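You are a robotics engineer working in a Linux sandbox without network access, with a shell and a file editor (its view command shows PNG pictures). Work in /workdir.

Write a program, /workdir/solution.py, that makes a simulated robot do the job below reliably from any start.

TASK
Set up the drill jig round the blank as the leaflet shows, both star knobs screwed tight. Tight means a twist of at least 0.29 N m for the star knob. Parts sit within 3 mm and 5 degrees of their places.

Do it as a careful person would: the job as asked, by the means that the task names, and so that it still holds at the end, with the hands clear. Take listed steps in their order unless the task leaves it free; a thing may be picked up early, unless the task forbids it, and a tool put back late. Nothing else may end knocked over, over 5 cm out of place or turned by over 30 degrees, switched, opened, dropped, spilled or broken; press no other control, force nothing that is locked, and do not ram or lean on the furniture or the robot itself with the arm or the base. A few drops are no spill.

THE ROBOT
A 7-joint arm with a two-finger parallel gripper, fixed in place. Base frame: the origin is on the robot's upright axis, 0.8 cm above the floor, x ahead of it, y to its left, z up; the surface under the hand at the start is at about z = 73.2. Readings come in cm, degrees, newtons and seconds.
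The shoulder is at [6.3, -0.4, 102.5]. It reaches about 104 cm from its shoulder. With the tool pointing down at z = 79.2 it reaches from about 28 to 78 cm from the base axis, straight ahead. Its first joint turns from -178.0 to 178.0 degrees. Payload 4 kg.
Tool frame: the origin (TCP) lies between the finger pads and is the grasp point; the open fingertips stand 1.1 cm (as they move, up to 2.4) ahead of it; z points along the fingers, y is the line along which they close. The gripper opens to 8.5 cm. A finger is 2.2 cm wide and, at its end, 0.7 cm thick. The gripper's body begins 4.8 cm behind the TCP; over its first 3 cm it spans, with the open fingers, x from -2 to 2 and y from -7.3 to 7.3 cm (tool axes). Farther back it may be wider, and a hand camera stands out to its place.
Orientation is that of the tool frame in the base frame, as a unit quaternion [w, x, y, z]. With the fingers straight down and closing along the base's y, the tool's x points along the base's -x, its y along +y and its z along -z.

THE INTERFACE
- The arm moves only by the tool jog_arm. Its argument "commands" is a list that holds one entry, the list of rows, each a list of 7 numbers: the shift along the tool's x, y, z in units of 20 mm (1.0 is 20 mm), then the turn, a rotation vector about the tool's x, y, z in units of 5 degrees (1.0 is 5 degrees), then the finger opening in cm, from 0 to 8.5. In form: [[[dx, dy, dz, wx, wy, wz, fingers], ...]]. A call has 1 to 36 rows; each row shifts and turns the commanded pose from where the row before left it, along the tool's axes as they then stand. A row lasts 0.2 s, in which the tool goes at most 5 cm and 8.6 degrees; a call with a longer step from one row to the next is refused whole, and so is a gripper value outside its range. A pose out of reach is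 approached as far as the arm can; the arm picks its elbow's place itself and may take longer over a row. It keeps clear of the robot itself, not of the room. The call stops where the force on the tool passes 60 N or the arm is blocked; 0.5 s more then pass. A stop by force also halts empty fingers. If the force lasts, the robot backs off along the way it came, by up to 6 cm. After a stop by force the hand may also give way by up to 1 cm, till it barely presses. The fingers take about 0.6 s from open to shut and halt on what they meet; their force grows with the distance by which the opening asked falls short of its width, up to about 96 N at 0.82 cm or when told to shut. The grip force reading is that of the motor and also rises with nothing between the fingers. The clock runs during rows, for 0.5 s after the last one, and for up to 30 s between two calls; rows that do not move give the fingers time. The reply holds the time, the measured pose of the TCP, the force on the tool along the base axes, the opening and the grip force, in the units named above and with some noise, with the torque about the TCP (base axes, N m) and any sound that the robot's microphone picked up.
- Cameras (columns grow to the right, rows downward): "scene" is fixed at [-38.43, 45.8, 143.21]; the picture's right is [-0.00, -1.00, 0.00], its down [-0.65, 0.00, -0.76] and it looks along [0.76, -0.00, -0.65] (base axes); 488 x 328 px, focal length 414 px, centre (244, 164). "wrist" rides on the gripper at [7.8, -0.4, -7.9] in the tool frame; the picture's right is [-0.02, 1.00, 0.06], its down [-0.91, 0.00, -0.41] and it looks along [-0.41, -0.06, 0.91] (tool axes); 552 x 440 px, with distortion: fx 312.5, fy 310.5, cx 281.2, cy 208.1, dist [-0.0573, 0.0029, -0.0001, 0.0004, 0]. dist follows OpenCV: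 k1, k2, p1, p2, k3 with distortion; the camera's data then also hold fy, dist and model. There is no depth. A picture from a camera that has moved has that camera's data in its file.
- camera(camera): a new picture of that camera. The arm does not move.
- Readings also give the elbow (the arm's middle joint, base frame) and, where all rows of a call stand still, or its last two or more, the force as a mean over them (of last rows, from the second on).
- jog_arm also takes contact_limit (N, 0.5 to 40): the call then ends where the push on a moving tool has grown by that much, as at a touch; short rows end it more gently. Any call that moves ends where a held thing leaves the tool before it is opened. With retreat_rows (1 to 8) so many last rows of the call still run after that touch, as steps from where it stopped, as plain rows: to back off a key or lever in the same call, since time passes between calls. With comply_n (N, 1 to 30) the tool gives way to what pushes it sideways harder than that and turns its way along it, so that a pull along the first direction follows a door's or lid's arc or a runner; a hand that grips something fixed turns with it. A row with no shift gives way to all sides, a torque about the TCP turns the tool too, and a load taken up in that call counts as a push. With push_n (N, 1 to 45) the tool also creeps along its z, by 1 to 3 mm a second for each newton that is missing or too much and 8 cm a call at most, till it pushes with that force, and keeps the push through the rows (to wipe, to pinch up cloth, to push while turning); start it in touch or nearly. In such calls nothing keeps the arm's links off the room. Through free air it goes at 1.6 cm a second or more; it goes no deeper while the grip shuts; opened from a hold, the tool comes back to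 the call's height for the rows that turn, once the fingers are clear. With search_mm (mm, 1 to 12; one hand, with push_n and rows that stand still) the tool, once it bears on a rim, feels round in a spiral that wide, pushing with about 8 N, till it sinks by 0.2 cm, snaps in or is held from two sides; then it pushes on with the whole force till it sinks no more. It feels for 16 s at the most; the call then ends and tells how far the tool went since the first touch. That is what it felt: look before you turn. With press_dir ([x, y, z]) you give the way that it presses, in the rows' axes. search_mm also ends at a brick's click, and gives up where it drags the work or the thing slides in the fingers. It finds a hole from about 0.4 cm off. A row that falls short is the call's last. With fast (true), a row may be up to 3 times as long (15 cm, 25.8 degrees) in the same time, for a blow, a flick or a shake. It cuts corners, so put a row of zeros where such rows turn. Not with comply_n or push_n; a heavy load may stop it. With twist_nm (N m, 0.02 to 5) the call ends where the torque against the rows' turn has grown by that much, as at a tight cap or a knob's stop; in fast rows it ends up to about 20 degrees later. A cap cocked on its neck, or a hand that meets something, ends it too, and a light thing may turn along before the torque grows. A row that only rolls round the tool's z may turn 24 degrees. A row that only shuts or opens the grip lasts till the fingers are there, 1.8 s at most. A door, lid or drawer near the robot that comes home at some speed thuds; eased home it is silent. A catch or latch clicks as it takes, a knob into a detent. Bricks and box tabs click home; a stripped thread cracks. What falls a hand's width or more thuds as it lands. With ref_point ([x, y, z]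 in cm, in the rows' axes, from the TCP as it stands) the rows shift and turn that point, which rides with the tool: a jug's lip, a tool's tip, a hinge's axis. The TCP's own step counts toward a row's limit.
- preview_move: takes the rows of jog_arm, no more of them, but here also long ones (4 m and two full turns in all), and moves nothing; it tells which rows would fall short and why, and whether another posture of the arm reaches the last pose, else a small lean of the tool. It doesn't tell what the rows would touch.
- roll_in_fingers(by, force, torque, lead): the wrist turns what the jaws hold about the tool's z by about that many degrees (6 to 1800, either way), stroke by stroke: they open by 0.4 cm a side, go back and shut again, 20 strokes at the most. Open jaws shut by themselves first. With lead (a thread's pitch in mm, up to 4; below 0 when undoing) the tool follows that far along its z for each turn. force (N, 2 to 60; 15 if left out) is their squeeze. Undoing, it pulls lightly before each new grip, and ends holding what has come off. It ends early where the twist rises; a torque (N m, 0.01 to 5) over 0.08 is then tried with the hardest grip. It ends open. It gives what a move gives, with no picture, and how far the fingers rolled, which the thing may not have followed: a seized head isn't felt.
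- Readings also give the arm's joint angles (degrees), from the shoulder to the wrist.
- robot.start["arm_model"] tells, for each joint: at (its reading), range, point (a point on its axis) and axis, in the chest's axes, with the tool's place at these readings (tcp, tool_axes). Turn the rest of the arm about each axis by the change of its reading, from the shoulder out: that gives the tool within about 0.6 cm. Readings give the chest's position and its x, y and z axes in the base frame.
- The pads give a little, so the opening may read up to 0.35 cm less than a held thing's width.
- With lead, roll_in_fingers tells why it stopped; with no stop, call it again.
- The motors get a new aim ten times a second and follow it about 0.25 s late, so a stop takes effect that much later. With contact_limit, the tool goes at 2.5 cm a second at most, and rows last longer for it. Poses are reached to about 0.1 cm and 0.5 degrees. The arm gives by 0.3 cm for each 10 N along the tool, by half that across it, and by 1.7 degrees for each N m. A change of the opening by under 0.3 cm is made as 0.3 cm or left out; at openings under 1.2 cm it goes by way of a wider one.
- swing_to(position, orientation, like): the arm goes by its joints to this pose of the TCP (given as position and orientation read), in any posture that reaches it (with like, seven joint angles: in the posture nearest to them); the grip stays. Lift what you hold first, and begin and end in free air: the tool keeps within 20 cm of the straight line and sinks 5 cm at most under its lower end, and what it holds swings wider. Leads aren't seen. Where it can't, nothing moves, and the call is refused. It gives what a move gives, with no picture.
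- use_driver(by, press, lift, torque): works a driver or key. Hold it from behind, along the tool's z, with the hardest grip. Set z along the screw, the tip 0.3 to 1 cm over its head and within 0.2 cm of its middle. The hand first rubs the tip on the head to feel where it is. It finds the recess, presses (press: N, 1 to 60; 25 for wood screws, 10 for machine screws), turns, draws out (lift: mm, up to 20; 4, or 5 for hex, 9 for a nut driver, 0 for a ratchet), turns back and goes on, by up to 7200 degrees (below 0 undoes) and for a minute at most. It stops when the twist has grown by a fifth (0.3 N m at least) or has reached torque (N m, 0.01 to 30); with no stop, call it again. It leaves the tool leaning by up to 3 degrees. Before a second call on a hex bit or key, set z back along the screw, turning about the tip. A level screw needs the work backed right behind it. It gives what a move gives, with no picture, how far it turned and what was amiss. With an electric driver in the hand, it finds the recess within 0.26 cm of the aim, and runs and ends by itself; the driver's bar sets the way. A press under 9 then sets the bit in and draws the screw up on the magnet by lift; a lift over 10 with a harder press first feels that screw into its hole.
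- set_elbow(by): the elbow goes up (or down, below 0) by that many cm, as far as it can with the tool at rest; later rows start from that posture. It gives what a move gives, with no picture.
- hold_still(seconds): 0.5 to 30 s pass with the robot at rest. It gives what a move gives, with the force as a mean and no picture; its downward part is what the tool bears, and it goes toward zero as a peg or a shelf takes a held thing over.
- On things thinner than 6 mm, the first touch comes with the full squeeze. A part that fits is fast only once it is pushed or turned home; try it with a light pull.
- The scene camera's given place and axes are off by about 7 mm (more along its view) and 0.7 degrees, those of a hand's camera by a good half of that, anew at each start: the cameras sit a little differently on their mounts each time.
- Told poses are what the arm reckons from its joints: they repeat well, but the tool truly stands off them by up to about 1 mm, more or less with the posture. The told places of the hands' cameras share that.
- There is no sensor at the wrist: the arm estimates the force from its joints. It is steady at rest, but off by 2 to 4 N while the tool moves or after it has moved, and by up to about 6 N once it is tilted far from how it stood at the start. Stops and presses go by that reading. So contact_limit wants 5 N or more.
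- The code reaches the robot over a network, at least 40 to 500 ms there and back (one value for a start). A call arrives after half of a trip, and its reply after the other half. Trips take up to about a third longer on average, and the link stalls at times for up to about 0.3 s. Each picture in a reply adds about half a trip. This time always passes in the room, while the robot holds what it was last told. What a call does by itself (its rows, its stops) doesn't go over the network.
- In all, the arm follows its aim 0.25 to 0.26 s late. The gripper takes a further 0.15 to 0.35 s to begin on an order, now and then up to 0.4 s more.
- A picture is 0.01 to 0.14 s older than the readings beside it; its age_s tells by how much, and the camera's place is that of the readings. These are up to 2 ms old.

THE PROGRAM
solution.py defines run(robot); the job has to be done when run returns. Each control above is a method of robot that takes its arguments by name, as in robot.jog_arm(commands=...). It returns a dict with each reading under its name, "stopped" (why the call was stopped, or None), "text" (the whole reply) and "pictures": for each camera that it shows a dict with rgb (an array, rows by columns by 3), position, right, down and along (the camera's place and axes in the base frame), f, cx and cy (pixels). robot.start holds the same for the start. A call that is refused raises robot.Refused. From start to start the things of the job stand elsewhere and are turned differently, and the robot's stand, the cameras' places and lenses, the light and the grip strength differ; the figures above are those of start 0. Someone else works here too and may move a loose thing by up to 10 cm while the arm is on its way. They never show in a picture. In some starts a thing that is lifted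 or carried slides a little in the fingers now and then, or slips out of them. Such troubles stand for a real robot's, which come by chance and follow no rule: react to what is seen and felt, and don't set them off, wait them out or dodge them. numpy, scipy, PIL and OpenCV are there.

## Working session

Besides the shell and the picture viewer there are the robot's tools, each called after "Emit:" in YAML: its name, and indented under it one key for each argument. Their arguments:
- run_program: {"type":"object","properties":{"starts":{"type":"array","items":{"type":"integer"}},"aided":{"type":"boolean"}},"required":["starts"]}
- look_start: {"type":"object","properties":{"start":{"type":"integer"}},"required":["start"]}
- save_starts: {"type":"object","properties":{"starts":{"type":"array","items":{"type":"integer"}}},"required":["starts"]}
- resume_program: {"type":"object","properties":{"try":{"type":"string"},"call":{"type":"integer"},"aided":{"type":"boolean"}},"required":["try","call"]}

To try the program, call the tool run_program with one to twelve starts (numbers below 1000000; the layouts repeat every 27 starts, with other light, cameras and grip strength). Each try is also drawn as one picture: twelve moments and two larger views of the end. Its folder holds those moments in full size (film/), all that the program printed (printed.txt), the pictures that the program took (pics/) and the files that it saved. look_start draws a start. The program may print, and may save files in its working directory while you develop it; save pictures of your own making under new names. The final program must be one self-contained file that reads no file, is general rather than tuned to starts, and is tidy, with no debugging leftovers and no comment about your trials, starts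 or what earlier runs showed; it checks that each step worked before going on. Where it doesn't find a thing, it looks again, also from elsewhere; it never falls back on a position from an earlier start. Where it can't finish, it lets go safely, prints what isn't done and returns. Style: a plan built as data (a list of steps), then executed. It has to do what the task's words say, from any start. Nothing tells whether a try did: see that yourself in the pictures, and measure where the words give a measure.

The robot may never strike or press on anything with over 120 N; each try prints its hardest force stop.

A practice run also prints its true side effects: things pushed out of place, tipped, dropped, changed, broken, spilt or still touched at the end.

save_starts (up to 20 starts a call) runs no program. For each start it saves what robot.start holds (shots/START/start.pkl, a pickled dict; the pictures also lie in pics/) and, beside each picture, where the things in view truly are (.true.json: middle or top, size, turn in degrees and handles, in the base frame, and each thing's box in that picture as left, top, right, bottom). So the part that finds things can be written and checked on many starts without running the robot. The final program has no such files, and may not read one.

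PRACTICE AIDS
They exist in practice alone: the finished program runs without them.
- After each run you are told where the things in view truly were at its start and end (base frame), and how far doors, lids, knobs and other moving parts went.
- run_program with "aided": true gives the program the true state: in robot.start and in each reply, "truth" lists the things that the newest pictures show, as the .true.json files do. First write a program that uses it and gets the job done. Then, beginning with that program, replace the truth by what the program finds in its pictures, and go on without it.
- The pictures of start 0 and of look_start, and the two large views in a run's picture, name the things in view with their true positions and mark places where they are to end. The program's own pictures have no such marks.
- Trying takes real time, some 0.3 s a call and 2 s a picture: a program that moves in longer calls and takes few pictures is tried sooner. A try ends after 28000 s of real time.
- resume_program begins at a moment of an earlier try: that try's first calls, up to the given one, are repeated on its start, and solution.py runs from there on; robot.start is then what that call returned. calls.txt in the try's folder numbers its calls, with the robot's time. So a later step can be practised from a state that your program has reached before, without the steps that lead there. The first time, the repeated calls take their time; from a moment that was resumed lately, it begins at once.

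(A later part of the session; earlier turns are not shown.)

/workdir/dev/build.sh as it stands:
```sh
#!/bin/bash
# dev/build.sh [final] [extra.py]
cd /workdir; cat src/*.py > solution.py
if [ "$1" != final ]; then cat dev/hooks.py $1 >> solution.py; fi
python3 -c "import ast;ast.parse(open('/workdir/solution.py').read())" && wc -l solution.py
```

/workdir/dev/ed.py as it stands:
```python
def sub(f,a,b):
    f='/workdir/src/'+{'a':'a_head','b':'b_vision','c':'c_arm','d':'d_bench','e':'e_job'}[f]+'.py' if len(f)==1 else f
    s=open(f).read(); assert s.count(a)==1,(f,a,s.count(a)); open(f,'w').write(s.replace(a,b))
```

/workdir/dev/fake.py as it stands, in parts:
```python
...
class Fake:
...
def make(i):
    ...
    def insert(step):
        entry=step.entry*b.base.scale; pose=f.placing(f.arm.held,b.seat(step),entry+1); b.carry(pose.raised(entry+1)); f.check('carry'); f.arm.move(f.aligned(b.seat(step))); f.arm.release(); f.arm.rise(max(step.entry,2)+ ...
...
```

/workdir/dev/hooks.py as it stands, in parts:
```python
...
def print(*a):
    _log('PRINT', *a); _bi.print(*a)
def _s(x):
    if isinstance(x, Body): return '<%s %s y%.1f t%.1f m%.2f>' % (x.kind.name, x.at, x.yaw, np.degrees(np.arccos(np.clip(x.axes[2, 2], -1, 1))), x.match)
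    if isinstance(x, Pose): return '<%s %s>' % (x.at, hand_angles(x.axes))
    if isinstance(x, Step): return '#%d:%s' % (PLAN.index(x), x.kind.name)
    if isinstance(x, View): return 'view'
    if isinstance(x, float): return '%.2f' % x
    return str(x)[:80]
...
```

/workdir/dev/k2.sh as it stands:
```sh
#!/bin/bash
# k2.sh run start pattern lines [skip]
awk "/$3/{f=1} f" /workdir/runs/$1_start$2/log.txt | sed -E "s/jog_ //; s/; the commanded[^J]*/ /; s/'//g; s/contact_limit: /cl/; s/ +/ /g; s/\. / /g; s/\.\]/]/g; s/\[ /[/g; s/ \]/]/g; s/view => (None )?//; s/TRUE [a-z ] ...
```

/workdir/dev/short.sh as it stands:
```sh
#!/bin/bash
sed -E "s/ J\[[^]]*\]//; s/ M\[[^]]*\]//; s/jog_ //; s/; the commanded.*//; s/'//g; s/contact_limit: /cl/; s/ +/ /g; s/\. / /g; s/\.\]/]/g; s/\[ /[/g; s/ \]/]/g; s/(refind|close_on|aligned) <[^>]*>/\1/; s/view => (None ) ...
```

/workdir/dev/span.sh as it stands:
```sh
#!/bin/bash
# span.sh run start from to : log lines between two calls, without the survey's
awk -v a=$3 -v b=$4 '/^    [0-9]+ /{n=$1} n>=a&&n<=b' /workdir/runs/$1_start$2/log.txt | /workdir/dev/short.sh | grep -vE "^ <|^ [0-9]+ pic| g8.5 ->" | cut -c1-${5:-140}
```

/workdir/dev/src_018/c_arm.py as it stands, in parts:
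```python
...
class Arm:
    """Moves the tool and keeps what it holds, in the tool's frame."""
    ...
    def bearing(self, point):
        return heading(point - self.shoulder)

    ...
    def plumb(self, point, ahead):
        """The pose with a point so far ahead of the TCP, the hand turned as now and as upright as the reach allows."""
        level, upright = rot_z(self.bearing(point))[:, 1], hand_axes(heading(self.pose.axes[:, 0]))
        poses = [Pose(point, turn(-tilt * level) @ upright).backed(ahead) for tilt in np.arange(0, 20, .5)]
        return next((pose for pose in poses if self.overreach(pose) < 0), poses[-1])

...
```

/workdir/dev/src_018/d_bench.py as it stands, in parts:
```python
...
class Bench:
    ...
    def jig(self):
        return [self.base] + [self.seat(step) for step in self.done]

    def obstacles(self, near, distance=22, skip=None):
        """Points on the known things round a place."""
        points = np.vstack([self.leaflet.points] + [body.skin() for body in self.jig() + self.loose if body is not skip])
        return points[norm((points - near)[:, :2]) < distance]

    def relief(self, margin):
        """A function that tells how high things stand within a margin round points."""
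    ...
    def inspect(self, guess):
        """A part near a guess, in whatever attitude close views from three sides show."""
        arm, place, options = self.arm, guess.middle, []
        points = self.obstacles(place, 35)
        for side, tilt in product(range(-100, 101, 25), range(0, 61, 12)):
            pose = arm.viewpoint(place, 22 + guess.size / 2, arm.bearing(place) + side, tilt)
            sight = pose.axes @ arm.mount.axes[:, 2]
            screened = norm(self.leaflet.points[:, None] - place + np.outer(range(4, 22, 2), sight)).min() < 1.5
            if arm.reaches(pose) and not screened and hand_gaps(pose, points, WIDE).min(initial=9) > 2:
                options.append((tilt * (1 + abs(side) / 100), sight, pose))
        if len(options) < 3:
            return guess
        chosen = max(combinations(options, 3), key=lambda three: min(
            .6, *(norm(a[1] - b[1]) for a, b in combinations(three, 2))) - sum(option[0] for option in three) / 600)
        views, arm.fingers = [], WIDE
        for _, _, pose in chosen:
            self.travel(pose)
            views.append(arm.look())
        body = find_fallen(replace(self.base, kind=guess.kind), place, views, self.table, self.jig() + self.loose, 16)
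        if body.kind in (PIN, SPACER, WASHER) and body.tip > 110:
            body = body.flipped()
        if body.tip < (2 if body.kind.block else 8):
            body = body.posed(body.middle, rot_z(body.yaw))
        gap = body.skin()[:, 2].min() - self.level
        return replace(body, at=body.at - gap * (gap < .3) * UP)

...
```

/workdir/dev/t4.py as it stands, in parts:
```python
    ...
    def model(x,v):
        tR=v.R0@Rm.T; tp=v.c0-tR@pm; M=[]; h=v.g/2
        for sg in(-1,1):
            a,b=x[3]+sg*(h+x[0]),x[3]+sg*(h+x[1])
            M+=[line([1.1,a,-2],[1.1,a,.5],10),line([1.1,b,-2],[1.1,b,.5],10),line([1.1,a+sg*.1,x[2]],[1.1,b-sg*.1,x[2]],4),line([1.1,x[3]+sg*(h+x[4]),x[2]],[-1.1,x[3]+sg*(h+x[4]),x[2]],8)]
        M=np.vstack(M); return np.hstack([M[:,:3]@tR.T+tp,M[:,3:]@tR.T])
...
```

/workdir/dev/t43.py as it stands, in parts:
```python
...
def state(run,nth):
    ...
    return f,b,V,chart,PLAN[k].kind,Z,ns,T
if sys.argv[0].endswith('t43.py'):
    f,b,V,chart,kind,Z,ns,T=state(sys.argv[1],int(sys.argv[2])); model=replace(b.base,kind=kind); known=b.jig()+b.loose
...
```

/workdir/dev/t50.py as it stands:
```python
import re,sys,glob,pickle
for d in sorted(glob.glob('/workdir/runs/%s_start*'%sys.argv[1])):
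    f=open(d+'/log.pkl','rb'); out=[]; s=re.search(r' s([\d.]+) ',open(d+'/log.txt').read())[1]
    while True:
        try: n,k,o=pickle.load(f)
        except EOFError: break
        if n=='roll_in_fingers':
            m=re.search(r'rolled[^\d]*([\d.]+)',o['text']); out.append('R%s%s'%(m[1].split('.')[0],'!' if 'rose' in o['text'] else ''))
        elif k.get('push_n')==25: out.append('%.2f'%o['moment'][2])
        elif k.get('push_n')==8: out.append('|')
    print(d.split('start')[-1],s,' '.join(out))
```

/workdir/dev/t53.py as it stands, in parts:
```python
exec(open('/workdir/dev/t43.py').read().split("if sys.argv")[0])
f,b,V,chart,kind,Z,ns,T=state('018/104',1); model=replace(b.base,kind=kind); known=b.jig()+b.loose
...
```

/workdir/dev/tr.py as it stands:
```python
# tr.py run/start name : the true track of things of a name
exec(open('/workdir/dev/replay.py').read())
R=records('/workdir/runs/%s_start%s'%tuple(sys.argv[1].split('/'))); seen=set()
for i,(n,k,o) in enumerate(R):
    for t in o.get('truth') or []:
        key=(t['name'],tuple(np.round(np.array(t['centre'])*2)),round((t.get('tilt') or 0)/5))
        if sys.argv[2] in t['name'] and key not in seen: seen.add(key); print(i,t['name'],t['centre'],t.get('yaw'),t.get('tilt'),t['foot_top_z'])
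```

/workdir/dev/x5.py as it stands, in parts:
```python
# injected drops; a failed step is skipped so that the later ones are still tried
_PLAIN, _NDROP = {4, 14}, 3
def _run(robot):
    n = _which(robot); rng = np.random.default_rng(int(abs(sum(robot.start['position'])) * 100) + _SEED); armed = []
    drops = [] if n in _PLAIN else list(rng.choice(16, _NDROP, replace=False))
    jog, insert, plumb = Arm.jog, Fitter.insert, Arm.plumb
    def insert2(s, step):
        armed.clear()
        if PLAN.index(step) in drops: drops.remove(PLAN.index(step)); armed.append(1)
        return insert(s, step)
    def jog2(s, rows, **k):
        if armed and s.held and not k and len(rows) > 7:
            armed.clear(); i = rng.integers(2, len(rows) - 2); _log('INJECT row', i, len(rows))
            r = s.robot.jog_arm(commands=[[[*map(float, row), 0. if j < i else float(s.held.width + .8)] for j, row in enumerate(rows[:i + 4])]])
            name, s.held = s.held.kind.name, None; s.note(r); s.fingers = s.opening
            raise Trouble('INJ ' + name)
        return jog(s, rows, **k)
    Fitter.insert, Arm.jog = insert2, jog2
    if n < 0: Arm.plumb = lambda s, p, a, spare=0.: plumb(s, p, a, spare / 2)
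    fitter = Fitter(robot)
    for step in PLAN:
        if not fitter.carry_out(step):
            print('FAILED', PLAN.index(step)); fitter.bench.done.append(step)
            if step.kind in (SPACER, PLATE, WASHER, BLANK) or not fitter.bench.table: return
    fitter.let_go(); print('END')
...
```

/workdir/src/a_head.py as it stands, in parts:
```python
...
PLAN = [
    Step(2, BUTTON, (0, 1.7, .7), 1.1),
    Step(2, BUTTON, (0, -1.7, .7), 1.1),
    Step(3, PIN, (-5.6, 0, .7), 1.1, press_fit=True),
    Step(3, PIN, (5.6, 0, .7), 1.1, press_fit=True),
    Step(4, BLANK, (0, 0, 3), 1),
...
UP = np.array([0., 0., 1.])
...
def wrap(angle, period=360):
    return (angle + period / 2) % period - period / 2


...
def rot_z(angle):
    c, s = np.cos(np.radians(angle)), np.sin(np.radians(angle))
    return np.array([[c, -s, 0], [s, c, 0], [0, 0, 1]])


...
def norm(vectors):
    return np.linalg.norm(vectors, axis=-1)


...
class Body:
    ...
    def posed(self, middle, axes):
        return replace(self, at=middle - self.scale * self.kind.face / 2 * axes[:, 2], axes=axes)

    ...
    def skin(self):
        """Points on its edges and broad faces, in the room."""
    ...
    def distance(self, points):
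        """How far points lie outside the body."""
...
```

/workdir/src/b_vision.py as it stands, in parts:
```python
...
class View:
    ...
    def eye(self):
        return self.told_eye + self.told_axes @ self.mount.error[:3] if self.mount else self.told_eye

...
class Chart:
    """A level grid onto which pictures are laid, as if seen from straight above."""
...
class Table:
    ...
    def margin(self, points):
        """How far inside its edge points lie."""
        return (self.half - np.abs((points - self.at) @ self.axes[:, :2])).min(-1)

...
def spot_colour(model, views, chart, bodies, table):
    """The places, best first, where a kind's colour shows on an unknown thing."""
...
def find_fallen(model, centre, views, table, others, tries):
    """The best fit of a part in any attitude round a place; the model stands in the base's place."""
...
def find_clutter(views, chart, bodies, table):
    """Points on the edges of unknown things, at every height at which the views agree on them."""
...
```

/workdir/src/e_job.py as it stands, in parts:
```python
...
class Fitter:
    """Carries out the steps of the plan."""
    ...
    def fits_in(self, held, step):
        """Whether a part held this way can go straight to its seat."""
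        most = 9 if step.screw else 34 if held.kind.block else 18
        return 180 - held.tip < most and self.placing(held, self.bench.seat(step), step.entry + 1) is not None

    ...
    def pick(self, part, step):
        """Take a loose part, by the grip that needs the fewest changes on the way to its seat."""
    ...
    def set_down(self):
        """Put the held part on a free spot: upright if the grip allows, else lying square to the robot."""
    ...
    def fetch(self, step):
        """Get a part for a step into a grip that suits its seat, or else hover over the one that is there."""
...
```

View /tmp/a.png

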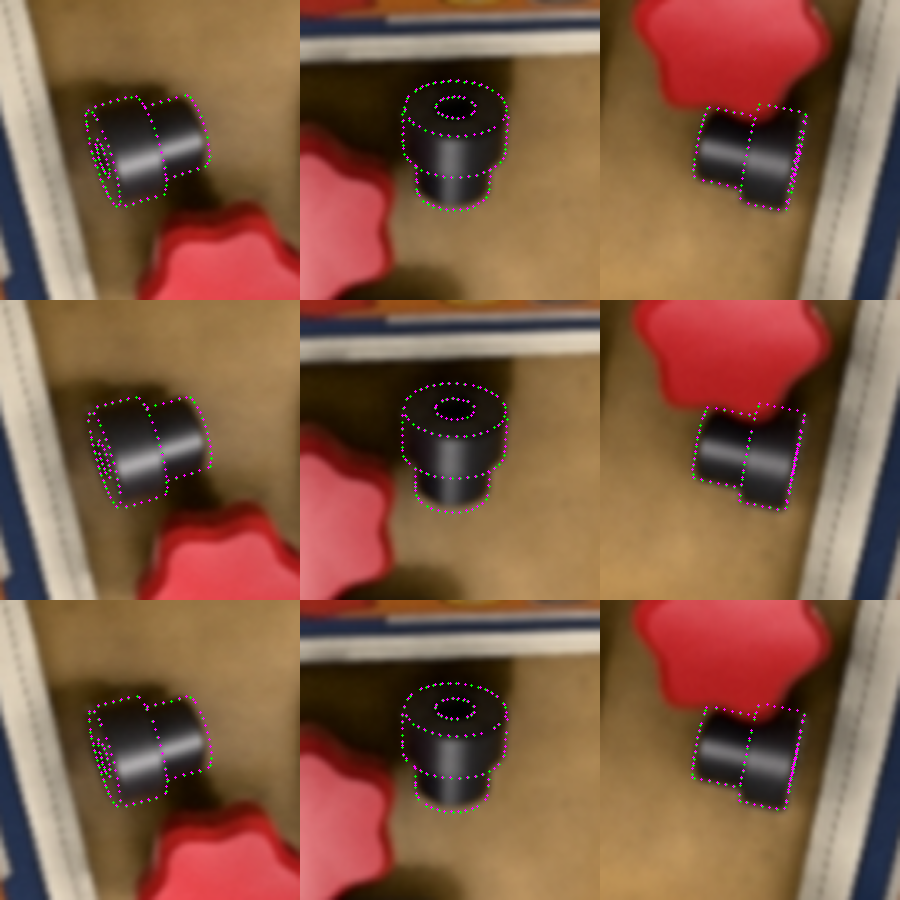

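```bash
cd /workdir && python3 - <<'E'
exec(open('dev/ed.py').read())
sub('d','''        body = find_fallen(replace(self.base, kind=guess.kind), place, views, self.table, self.jig() + self.loose, 16)
''','''        model, known = replace(self.base, kind=guess.kind), self.jig() + self.loose
        spots = spot_colour(model, views, Chart(place, np.eye(3), 7, 7, .12), known, self.table)[:2]
        body = max((find_fallen(model, spot, views, self.table, known, 16)
                    for spot in [place] + [spot for spot in spots if norm(spot - place) > guess.size / 2]),
                   key=lambda body: body.match)
''')
E
dev/build.sh; cat dev/t34.py; cat dev/fake.py | head -50
```

```text
1765 solution.py
# toppled parts (half of them against something) on benches as real surveys saw them
exec(open('/workdir/dev/replay.py').read()); exec(open('/workdir/dev/fake.py').read().split('\n',2)[2])
CONE={BUTTON:(90,69),PIN:(90,),SPACER:(90,),GOLD_BUSH:(90,75),BLACK_BUSH:(90,75),KNOB:(62,90)}
def rest(p,place,tip,yaw,level):
    p=p.posed(place,rot_z(yaw)@turn([0,tip,0])@rot_z(rng.uniform(0,360))); p.at[2]+=level-p.skin()[:,2].min(); return p
for run in sys.argv[1:]:
    r,f,V,chart=bench_of(run); b=f.bench; L=b.loose; rng=np.random.default_rng(int(run.split('/')[1]))
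    for kind in CONE:
        k=[s.kind for s in PLAN].index(kind); b.done=PLAN[:k]; b.loose=[p for p in L if p.kind in [s.kind for s in PLAN[k:]] and p.kind is not kind]; f.arm.held=None; r.trace.clear()
        pts=np.vstack([b.obstacles(b.base.at,60),b.clutter]); relief=b.relief(.5); near=rng.random()<.6
        while True:
            place=b.base.world([rng.uniform(-25,25),rng.uniform(-16,16),0]); tip=rng.choice(CONE[kind]+((180,) if len(kind.drums)>1 and kind is not PIN else ()))
            p=rest(replace(b.base,kind=kind),place,tip,rng.uniform(0,360),b.level); gap=p.distance(pts).min()
            if relief(place)<=b.level and b.table.margin(place)>2 and gap>0 and (gap<.3 or not near): break
        b.loose.append(p); b.inspect=lambda g: rest(replace(g,match=1.,endwise=False),g.middle,rng.choice(CONE[kind]) if g.tip<150 else 180,heading(g.axes[:,2]),b.level)
        t0=time.time(); f.notes=[]
        try: f.fetch(PLAN[k]); f.insert(PLAN[k])
        except (Trouble,r.Refused) as e: f.notes.append('TROUBLE %s'%e)
        print(run,kind.name,'tip',tip,'r%d'%norm(place[:2]),'gap%.1f'%gap,'base%.1f'%b.base.distance(p.skin()).min(),','.join(n for n in f.notes if n[0]!='(' and not ('h' in n[4:8] and 'h-' not in n)),'cpu%.0f'%(time.time()-t0),flush=True)
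# kinematic stand-in for the robot, for planning tests
exec(open('/workdir/dev/common.py').read())
LF=pickle.load(open('/workdir/dev/leaf2.pkl','rb'))
class Fake:
    class Refused(Exception): pass
    def __init__(s,i):
        s.start=pickle.load(open(f'/workdir/shots/{i}/start.pkl','rb')); s.pose=tool_pose(s.start); s.width=0; s.trace=[]; s.t=0; s.j7=s.start['joint angles'][6]; s.arm=None
    def set_elbow(s,by): return s.jog_arm([[[0,0,0,0,0,0,8.5]]])
    def jog_arm(s,commands,**k):
        rows=np.array(commands[0]); assert 1<=len(rows)<=36
        for r in rows:
            if norm(r[:3])*2>5 or norm(r[3:6])*5>(24 if not r[:5].any() else 8.6): raise s.Refused('long row %s'%r)
            old=s.arm.twist(s.pose)
            s.pose=Pose(s.pose.world(2*r[:3]),s.pose.axes@turn(5*r[3:6])); s.t+=.2
            s.j7+=wrap(s.arm.twist(s.pose)-old); s.op=max(r[6],s.width if r[6]==0 else 0)
            s.trace.append((s.pose,s.op,s.arm.held,s.j7))
        s.t+=1
        x,y,z,w=Rotation.from_matrix(s.pose.axes).as_quat()
        return {'position':s.pose.at,'orientation':[w,x,y,z],'opening':s.op,'joint angles':[0,0,0,0,0,0,s.j7],'text':'','stopped':None}
def make(i):
    r=Fake(i); f=Fitter(r); r.arm=f.arm; b=f.bench
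    T=json.load(open(f'/workdir/shots/{i}/pics/000_scene.true.json'))['things']; s=T[0]['size'][0]/22.4
    B=[Body(NAME[t['name']],np.array([*t['centre'][:2],t['foot_top_z'][0]]),rot_z(t.get('yaw') or 0),s,1.) for t in T if t['name'] in NAME]
    b.base,b.loose=B[0],B[1:]; x=LF[i]; b.leaflet=lf=Leaflet(np.array([x[0],x[1],b.level]),rot_z(np.degrees(x[2])),21.6*x[4])
    t=b.table=Table.__new__(Table); t.at=lf.at-2*lf.axes[:,0]; t.axes=lf.axes; t.half=np.array([28,38.])
    f.arm.look=lambda: None; b.refind=lambda part,view: part; b.inspect=lambda g: replace(g,match=1.)
    close=f.close_on
    def close_on(p): r.width=p.width; close(p)
    f.close_on=close_on
    def insert(step):
        entry=step.entry*b.base.scale; pose=f.placing(f.arm.held,b.seat(step),entry+1); b.carry(pose.raised(entry+1)); f.check('carry'); f.arm.move(f.aligned(b.seat(step))); f.arm.release(); f.arm.rise(max(step.entry,2)+2); r.trace.clear()
    f.insert=insert; f.notes=[]
    def check(tag,skip=None):
        hand=part=9; top=0; sh=99; el=0; wr=0
        for k,(pose,op,held,j7) in enumerate(r.trace):
            pts=b.obstacles(pose.at,30,skip); g=hand_gaps(pose,pts,op); f.worst=(k,len(r.trace),pose.local(pts[g.argmin()]),pts[g.argmin()]-b.base.at) if g.min(initial=9)<hand else getattr(f,'worst',0); hand=min(hand,g.min(initial=9)); el=max(el,f.arm.cramp(pose))
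            if held:
                h=pose.carry(held); part=min(part,h.distance(pts).min(initial=9)); top=max(top,h.skin()[:,2].min()-b.level)
            if abs(j7)>170: f.notes.append('J7!')
        f.last=(hand,part,top,len(r.trace))
        if hand<.3 or part<.3 or el>2: f.notes.append('%s h%.1f p%.1f %s'%(tag,hand,part,'CRAMP%d'%el*int(el>2)))
        if hand<-.2: f.notes.append(str(f.worst).replace('array',''))
        f.paths.append((tag,np.array([p.at for p,*_ in r.trace]))); r.trace.clear()
    f.check=check; f.paths=[]
    pick=f.pick
    def pick2(part,step):
        pick(part,step); f.check('pick'); f.notes.append('t%d'%(180-f.arm.held.tip))
    f.pick=pick2
    sd=f.set_down
    def sd2():
```

```bash
cd /workdir && cat > dev/t54.py <<'E'
exec(open('/workdir/dev/t43.py').read().split("if sys.argv")[0]); exec(open('/workdir/dev/fake.py').read().split('\n',2)[2])
f,b,V,chart,kind,Z,ns,T=state('018/104',1); model=replace(b.base,kind=kind)
W=[Z[n] for n in (312,315,317)]; f.arm.look=lambda: W.pop(0); b.travel=lambda p: 0
t0=time.time(); p=b.inspect(model.posed(np.array([55.2,46.5,76.6]),np.eye(3))); print(_s(p),time.time()-t0)
r,g=make(23); c=g.bench; c.base,c.leaflet,c.table,c.done,c.loose=b.base,b.leaflet,b.table,b.done,[x for x in b.loose if x.kind is not kind]+[p]; c.clutter=find_clutter(V,chart,[b.base]+c.loose,b.table)
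try: g.fetch(PLAN[10]); g.insert(PLAN[10])
except Trouble as e: print(e)
print(g.notes)
E
python3 dev/t54.py
```

```text
PRINT Picture 7 of the leaflet: the black bush is not where it was. 10 5
<black bush [56.88 43.99 75.33] y35.7 t75.0 m0.68> 4.214212417602539
['pick h-0.0 p9.0 ', 't89', 'STAGE-lying r68 d-122 g2.3', 't44', 'STAGE', 't0']
```

```bash
cd /workdir && dev/k2.sh 018 101 'attempt #7' 60 | cut -c1-150 | tail -42 | grep -v 'g8.5' | head -24; python3 dev/tr.py 018/101 'bush plate' | head -5; grep ' pic ' runs/018_start101/log.txt | awk '$1>200 && $1<260{printf "%s ",$1}'; python3 dev/replay.py 3 018/101:204,218,220,230,234,246
```

```text
 236 t450 n4 g5.1 {cl12} -> <[24.59 44.03 79.08] [112.84 -0 0]> F[-0 -1 -2] M0] op5.19/0 J99,42]
 237 t452 n8 g5.1 {cl12} -> <[24.52 44.03 76.04] [112.84 -0 0]> F[-0 -2 -2] M-.19] op5.19/0 J100,41]
 238 t454 n1 g0.0 -> <[24.51 44.03 76.05] [112.84 .06 -.1]> F[0 -2 -2] M-.16] op3.81/32 J100,41]
 close_on => None <bush plate [-.03 -0 2.47] y-.0 t179.9 m0.98>
insert #7:bush plate
 239 t458 n20 g0.0 -> <[31.56 52.96 84.02] [119.74 -.2 -.12]> F[-0 -2 -8] M-.22] op3.81/32 J71,52]
 see_held<bush plate [31.59 52.89 81.58] y120.0 t0.1 m0.90>ERR [-.01 -.01 -.02] tilt 0 yaw 120.0
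 track_jig <jig base [31.59 52.92 73.59] y119.7 t0.0 m1.00> ERR [-.11 .02 -.11] tilt 0 yaw -61.0
 241 t459 n1 g0.0 -> <[31.54 52.94 83.78] [119.74 -.2 -.12]> F[-1 -2 -8] M-.08] op3.81/32 J71,52]
 242 t463 n14 g0.0 {cl8} -> <[31.63 52.96 81.87] [119.59 -.02 .26]> F[-0 -2 -7] M-.25] op3.81/32 J72,52]
 243 t467 n17 g0.0 {cl12} -> <[31.62 52.99 80.66] [119.59 -.02 .26]> F[1 -1 -6] M-.14] op3.81/32 as was asked J72,51]
 244 t468 n1 g4.9 -> <[31.62 53 80.68] [119.59 -.02 .26]> F[-0 -1 -2] M-.11] op4.88/0 J72,51]
 245 t469 n4 g4.9 -> <[31.5 52.92 85.08] [119.59 -.02 .26]> F[-2 -3 -2] M-.19] op4.93/0 J70,51]
 track_jig <jig base [31.56 52.98 73.59] y119.6 t0.0 m0.93> ERR [-.14 .08 -.11] tilt 0 yaw -61.0
 proud #7:bush plate => -.00 ERR [-.14 .08 -.12] tilt 0 yaw 119.0
attempt #8:gold bush
pick <gold bush [37.24 60.2 73.58] y45.9 t0.0 m0.87> #8:gold bush
 247 t474 n18 g4.3 -> <[37.3 60.27 81.97] [4.01 .23 -.01]> F[-1 -2 -2] M-.11] op4.31/0 J43,-52]
 refind <gold bush [37.15 60.13 73.58] y0.0 t0.0 m0.87> ERR [-.15 .03 -.12] tilt 0 yaw 166.0
 249 t476 n4 g3.3 {cl12} -> <[37.1 60.1 80.48] [4.13 .23 -.01]> F[0 -2 -1] M-.26] op3.32/0 J45,-52]
 250 t478 n8 g3.3 {cl12} -> <[37.14 60.13 77.4] [3.55 -.34 .01]> F[-1 -1 -2] M0] op3.28/0 J45,-52]
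 251 t480 n1 g0.0 -> <[37.25 60.13 77.41] [3.55 -.34 .01]> F[-0 -1 -1] M0.03] op2.00/32 J45,-52]
 close_on => None <gold bush [-.08 0 3.83] y3.6 t179.7 m0.87>
insert #8:gold bush
0 bush plate [22.8, 40.7, 75.4] 113.0 0 [75.0, 75.9]
208 bush plate [24.6, 44.0, 74.1] 113.0 0 [73.7, 74.6]
239 bush plate [31.6, 52.9, 82.1] 120.0 0 [81.6, 82.6]
242 bush plate [31.6, 52.9, 80.0] 119.0 0 [79.4, 80.5]
243 bush plate [31.6, 52.9, 78.7] 119.0 0 [78.3, 79.2]
202 204 212 214 216 218 220 222 224 226 228 230 232 235 240 246 248 253 259 Traceback (most recent call last):
  File "/workdir/dev/replay.py", line 16, in <module>
    im=pic(R,int(n)); cv2.putText(im,d+':'+n,(5,20),0,.7,(0,255,0),2); ims.append(im)
  File "/workdir/dev/replay.py", line 10, in pic
    def pic(R,n): return dec(R[n][2])['pictures']['wrist']['rgb'][...,::-1].copy()
                         ~~~~~~~~~~~~~~~~~~~~~~~~^^^^^^^^^
KeyError: 'wrist'
```

```bash
cd /workdir && python3 dev/replay.py 3 018/101:204,218,220,228,230,235; dev/span.sh 018 101 200 208 | cut -c1-150
```

```text
 200 t354 n1 g3.2 -> <[27.34 60.36 79.21] [111.35 0.38 -0.15]> F[-2 -2 -2] op3.17/0 
 201 t356 n6 g3.2 -> <[27.4 60.43 86.7] [111.35 0.48 -0.09]> F[-0 -1 -2] op3.17/0 
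 track_<base [31.67 52.89 73.58] y119.6 t0.0 m1.00> ERR [-0.03 -0.01 -0.12] tilt 0 yaw -61.0
 proud #6:spacer => -0.05 ERR [-0.09 -0.01 -0.09] tilt 0 yaw 169.0
attempt #7:bush plate
pick <bush plate [22.78 40.7 75.02] y113.0 t0.0 m0.99> #7:bush plate
 refind <bush plate [22.72 40.76 75.02] y113.1 t0.0 m0.87> ERR [-0.08 0.06 0.02] tilt 0 yaw 113.0
 205 t362 n4 g5.1 {cl12} -> <[22.73 40.86 80.48] [112.84 -0.06 0.1]> F[-1 -2 -2] op5.19/0 
 206 t364 n8 g5.1 {cl12} -> <[22.73 40.72 77.52] [113.26 0.1 0.06]> F[-1 -2 -1] op5.19/0 
 207 t366 n1 g0.0 -> <[22.74 40.72 77.51] [113.1 0.1 0.06]> F[-1 -1 -1] op3.85/32 
 close_on => None <bush plate [0.04 0 2.49] y-0.0 t179.9 m0.87>
insert #7:bush plate
 208 t368 n17 g0.0 -> <[24.74 45.62 81.22] [115.32 -0.09 0.35]> F[-1 -2 -2] op0.00/22 stopped in row 7: the held thing left the tool
PRINT Picture 6 of the leaflet: the bush plate left the fingers.
let_go
```

View /tmp/a.png

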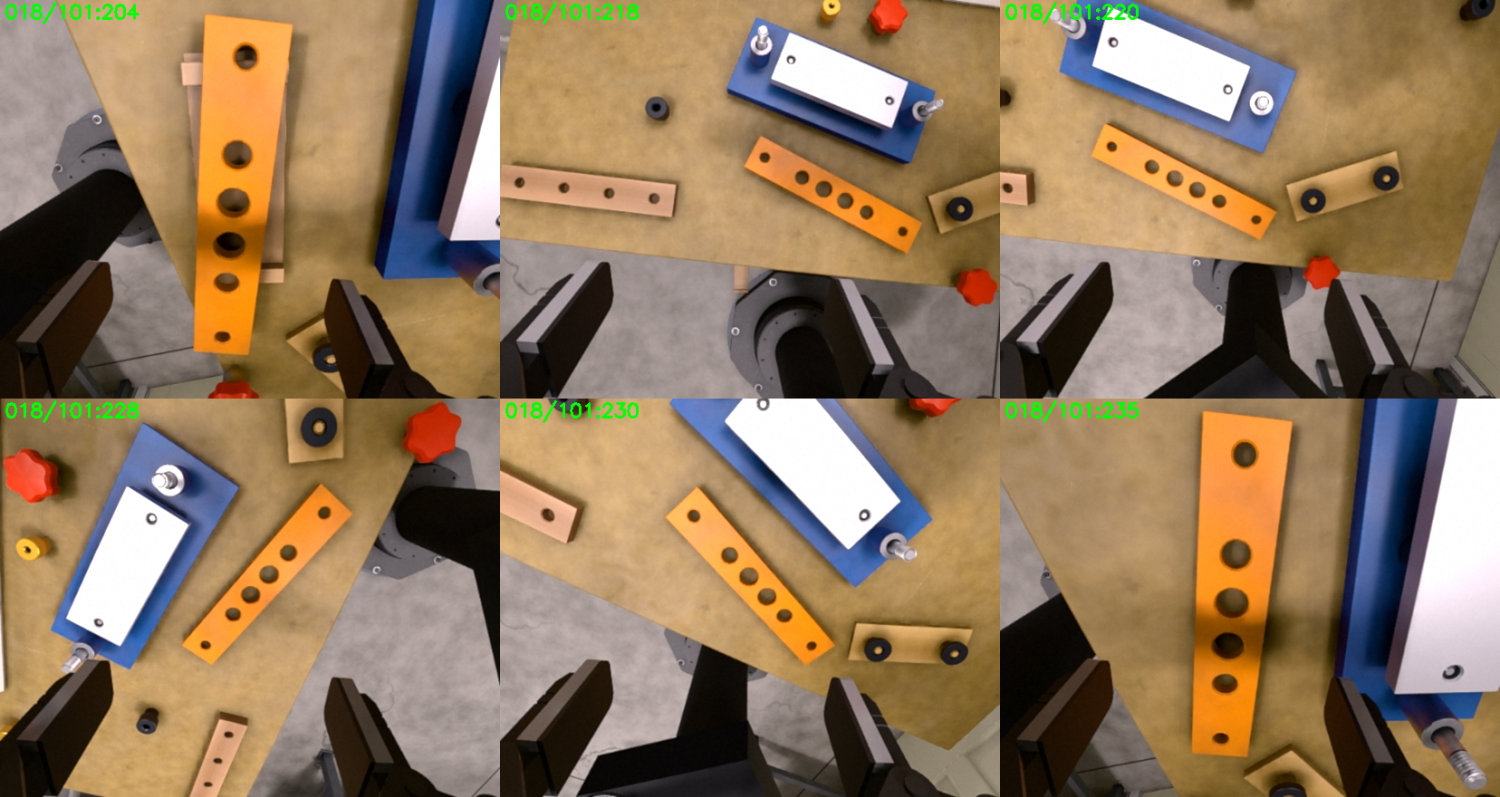

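```bash
cd /workdir && cat > dev/t55.py <<'E'
# every part moved by up to 10 cm: can it still be fetched?
exec(open('/workdir/dev/fake.py').read())
for i in map(int,sys.argv[2:]):
    r,f=make(i); b=f.bench; L=list(b.loose); rng=np.random.default_rng(i+100*int(sys.argv[1])); b.table.at=b.leaflet.at-6.3*b.leaflet.axes[:,0]; b.table.half=np.array([26,36.]); out=[]
    for k,step in enumerate(PLAN):
        b.done=PLAN[:k]; f.arm.held=None; r.trace.clear(); P=[p for p in L if p.kind is step.kind]
        if not P: continue
        p0=P[0]; L.remove(p0); b.loose=list(L); pts=b.obstacles(b.base.at,70)
        for rep in range(4 if step.kind.block else 1):
            b.loose=list(L); f.arm.held=None; r.trace.clear()
            for _ in range(200):
                p=replace(p0,at=p0.at*[1,1,0]+b.level*UP+rot_z(rng.uniform(0,360))[:,0]*rng.uniform(4,10))
                if p.distance(pts).min()>.5 and b.table.margin(p.skin()).min()>1 and b.relief(.5)(p.at)<=b.level: break
            else: continue
            b.loose.append(p); f.notes=[]
            first=[q for q in b.loose if q.kind is p.kind and q is not p]
            try:
                f.pick(p,step)
                if not f.fits_in(f.arm.held,step): f.set_down()
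                out.append('.')
            except (Trouble,r.Refused) as e: out.append('\n  %d %s r%.0f lf%s yaw%.0f %s\n'%(i,p.at[:2].round(1),norm((p.at-f.arm.shoulder)[:2]),((p.at-b.leaflet.at)@b.leaflet.axes)[:2].round(0),wrap(p.yaw-f.arm.bearing(p.at),180),e))
    print(''.join(out),flush=True)
E
(python3 dev/t55.py 0 $(seq 0 13) > /tmp/m0.txt 2>&1 &); (python3 dev/t55.py 0 $(seq 14 26) > /tmp/m1.txt 2>&1 &)
python3 - <<'E'
s=open('dev/x5.py').read()
s=s.replace("jog, insert, plumb = Arm.jog, Fitter.insert, Arm.plumb","jog, insert = Arm.jog, Fitter.insert")
s=s.replace("    if n < 0: Arm.plumb = lambda s, p, a, spare=0.: plumb(s, p, a, spare / 2)\n","")
s=s.replace("drops = [] if n in _PLAIN else list(rng.choice(16, _NDROP, replace=False))","drops = list(rng.choice(16, _NDROP, replace=False))").replace("{4, 14}, 3","{4, 14}, 2")
open('dev/x5.py','w').write(s)
E
sleep 20; cat /tmp/m0.txt; dev/build.sh dev/x5.py; cp -r src dev/src_019
```

```text
.....................
1795 solution.py
```

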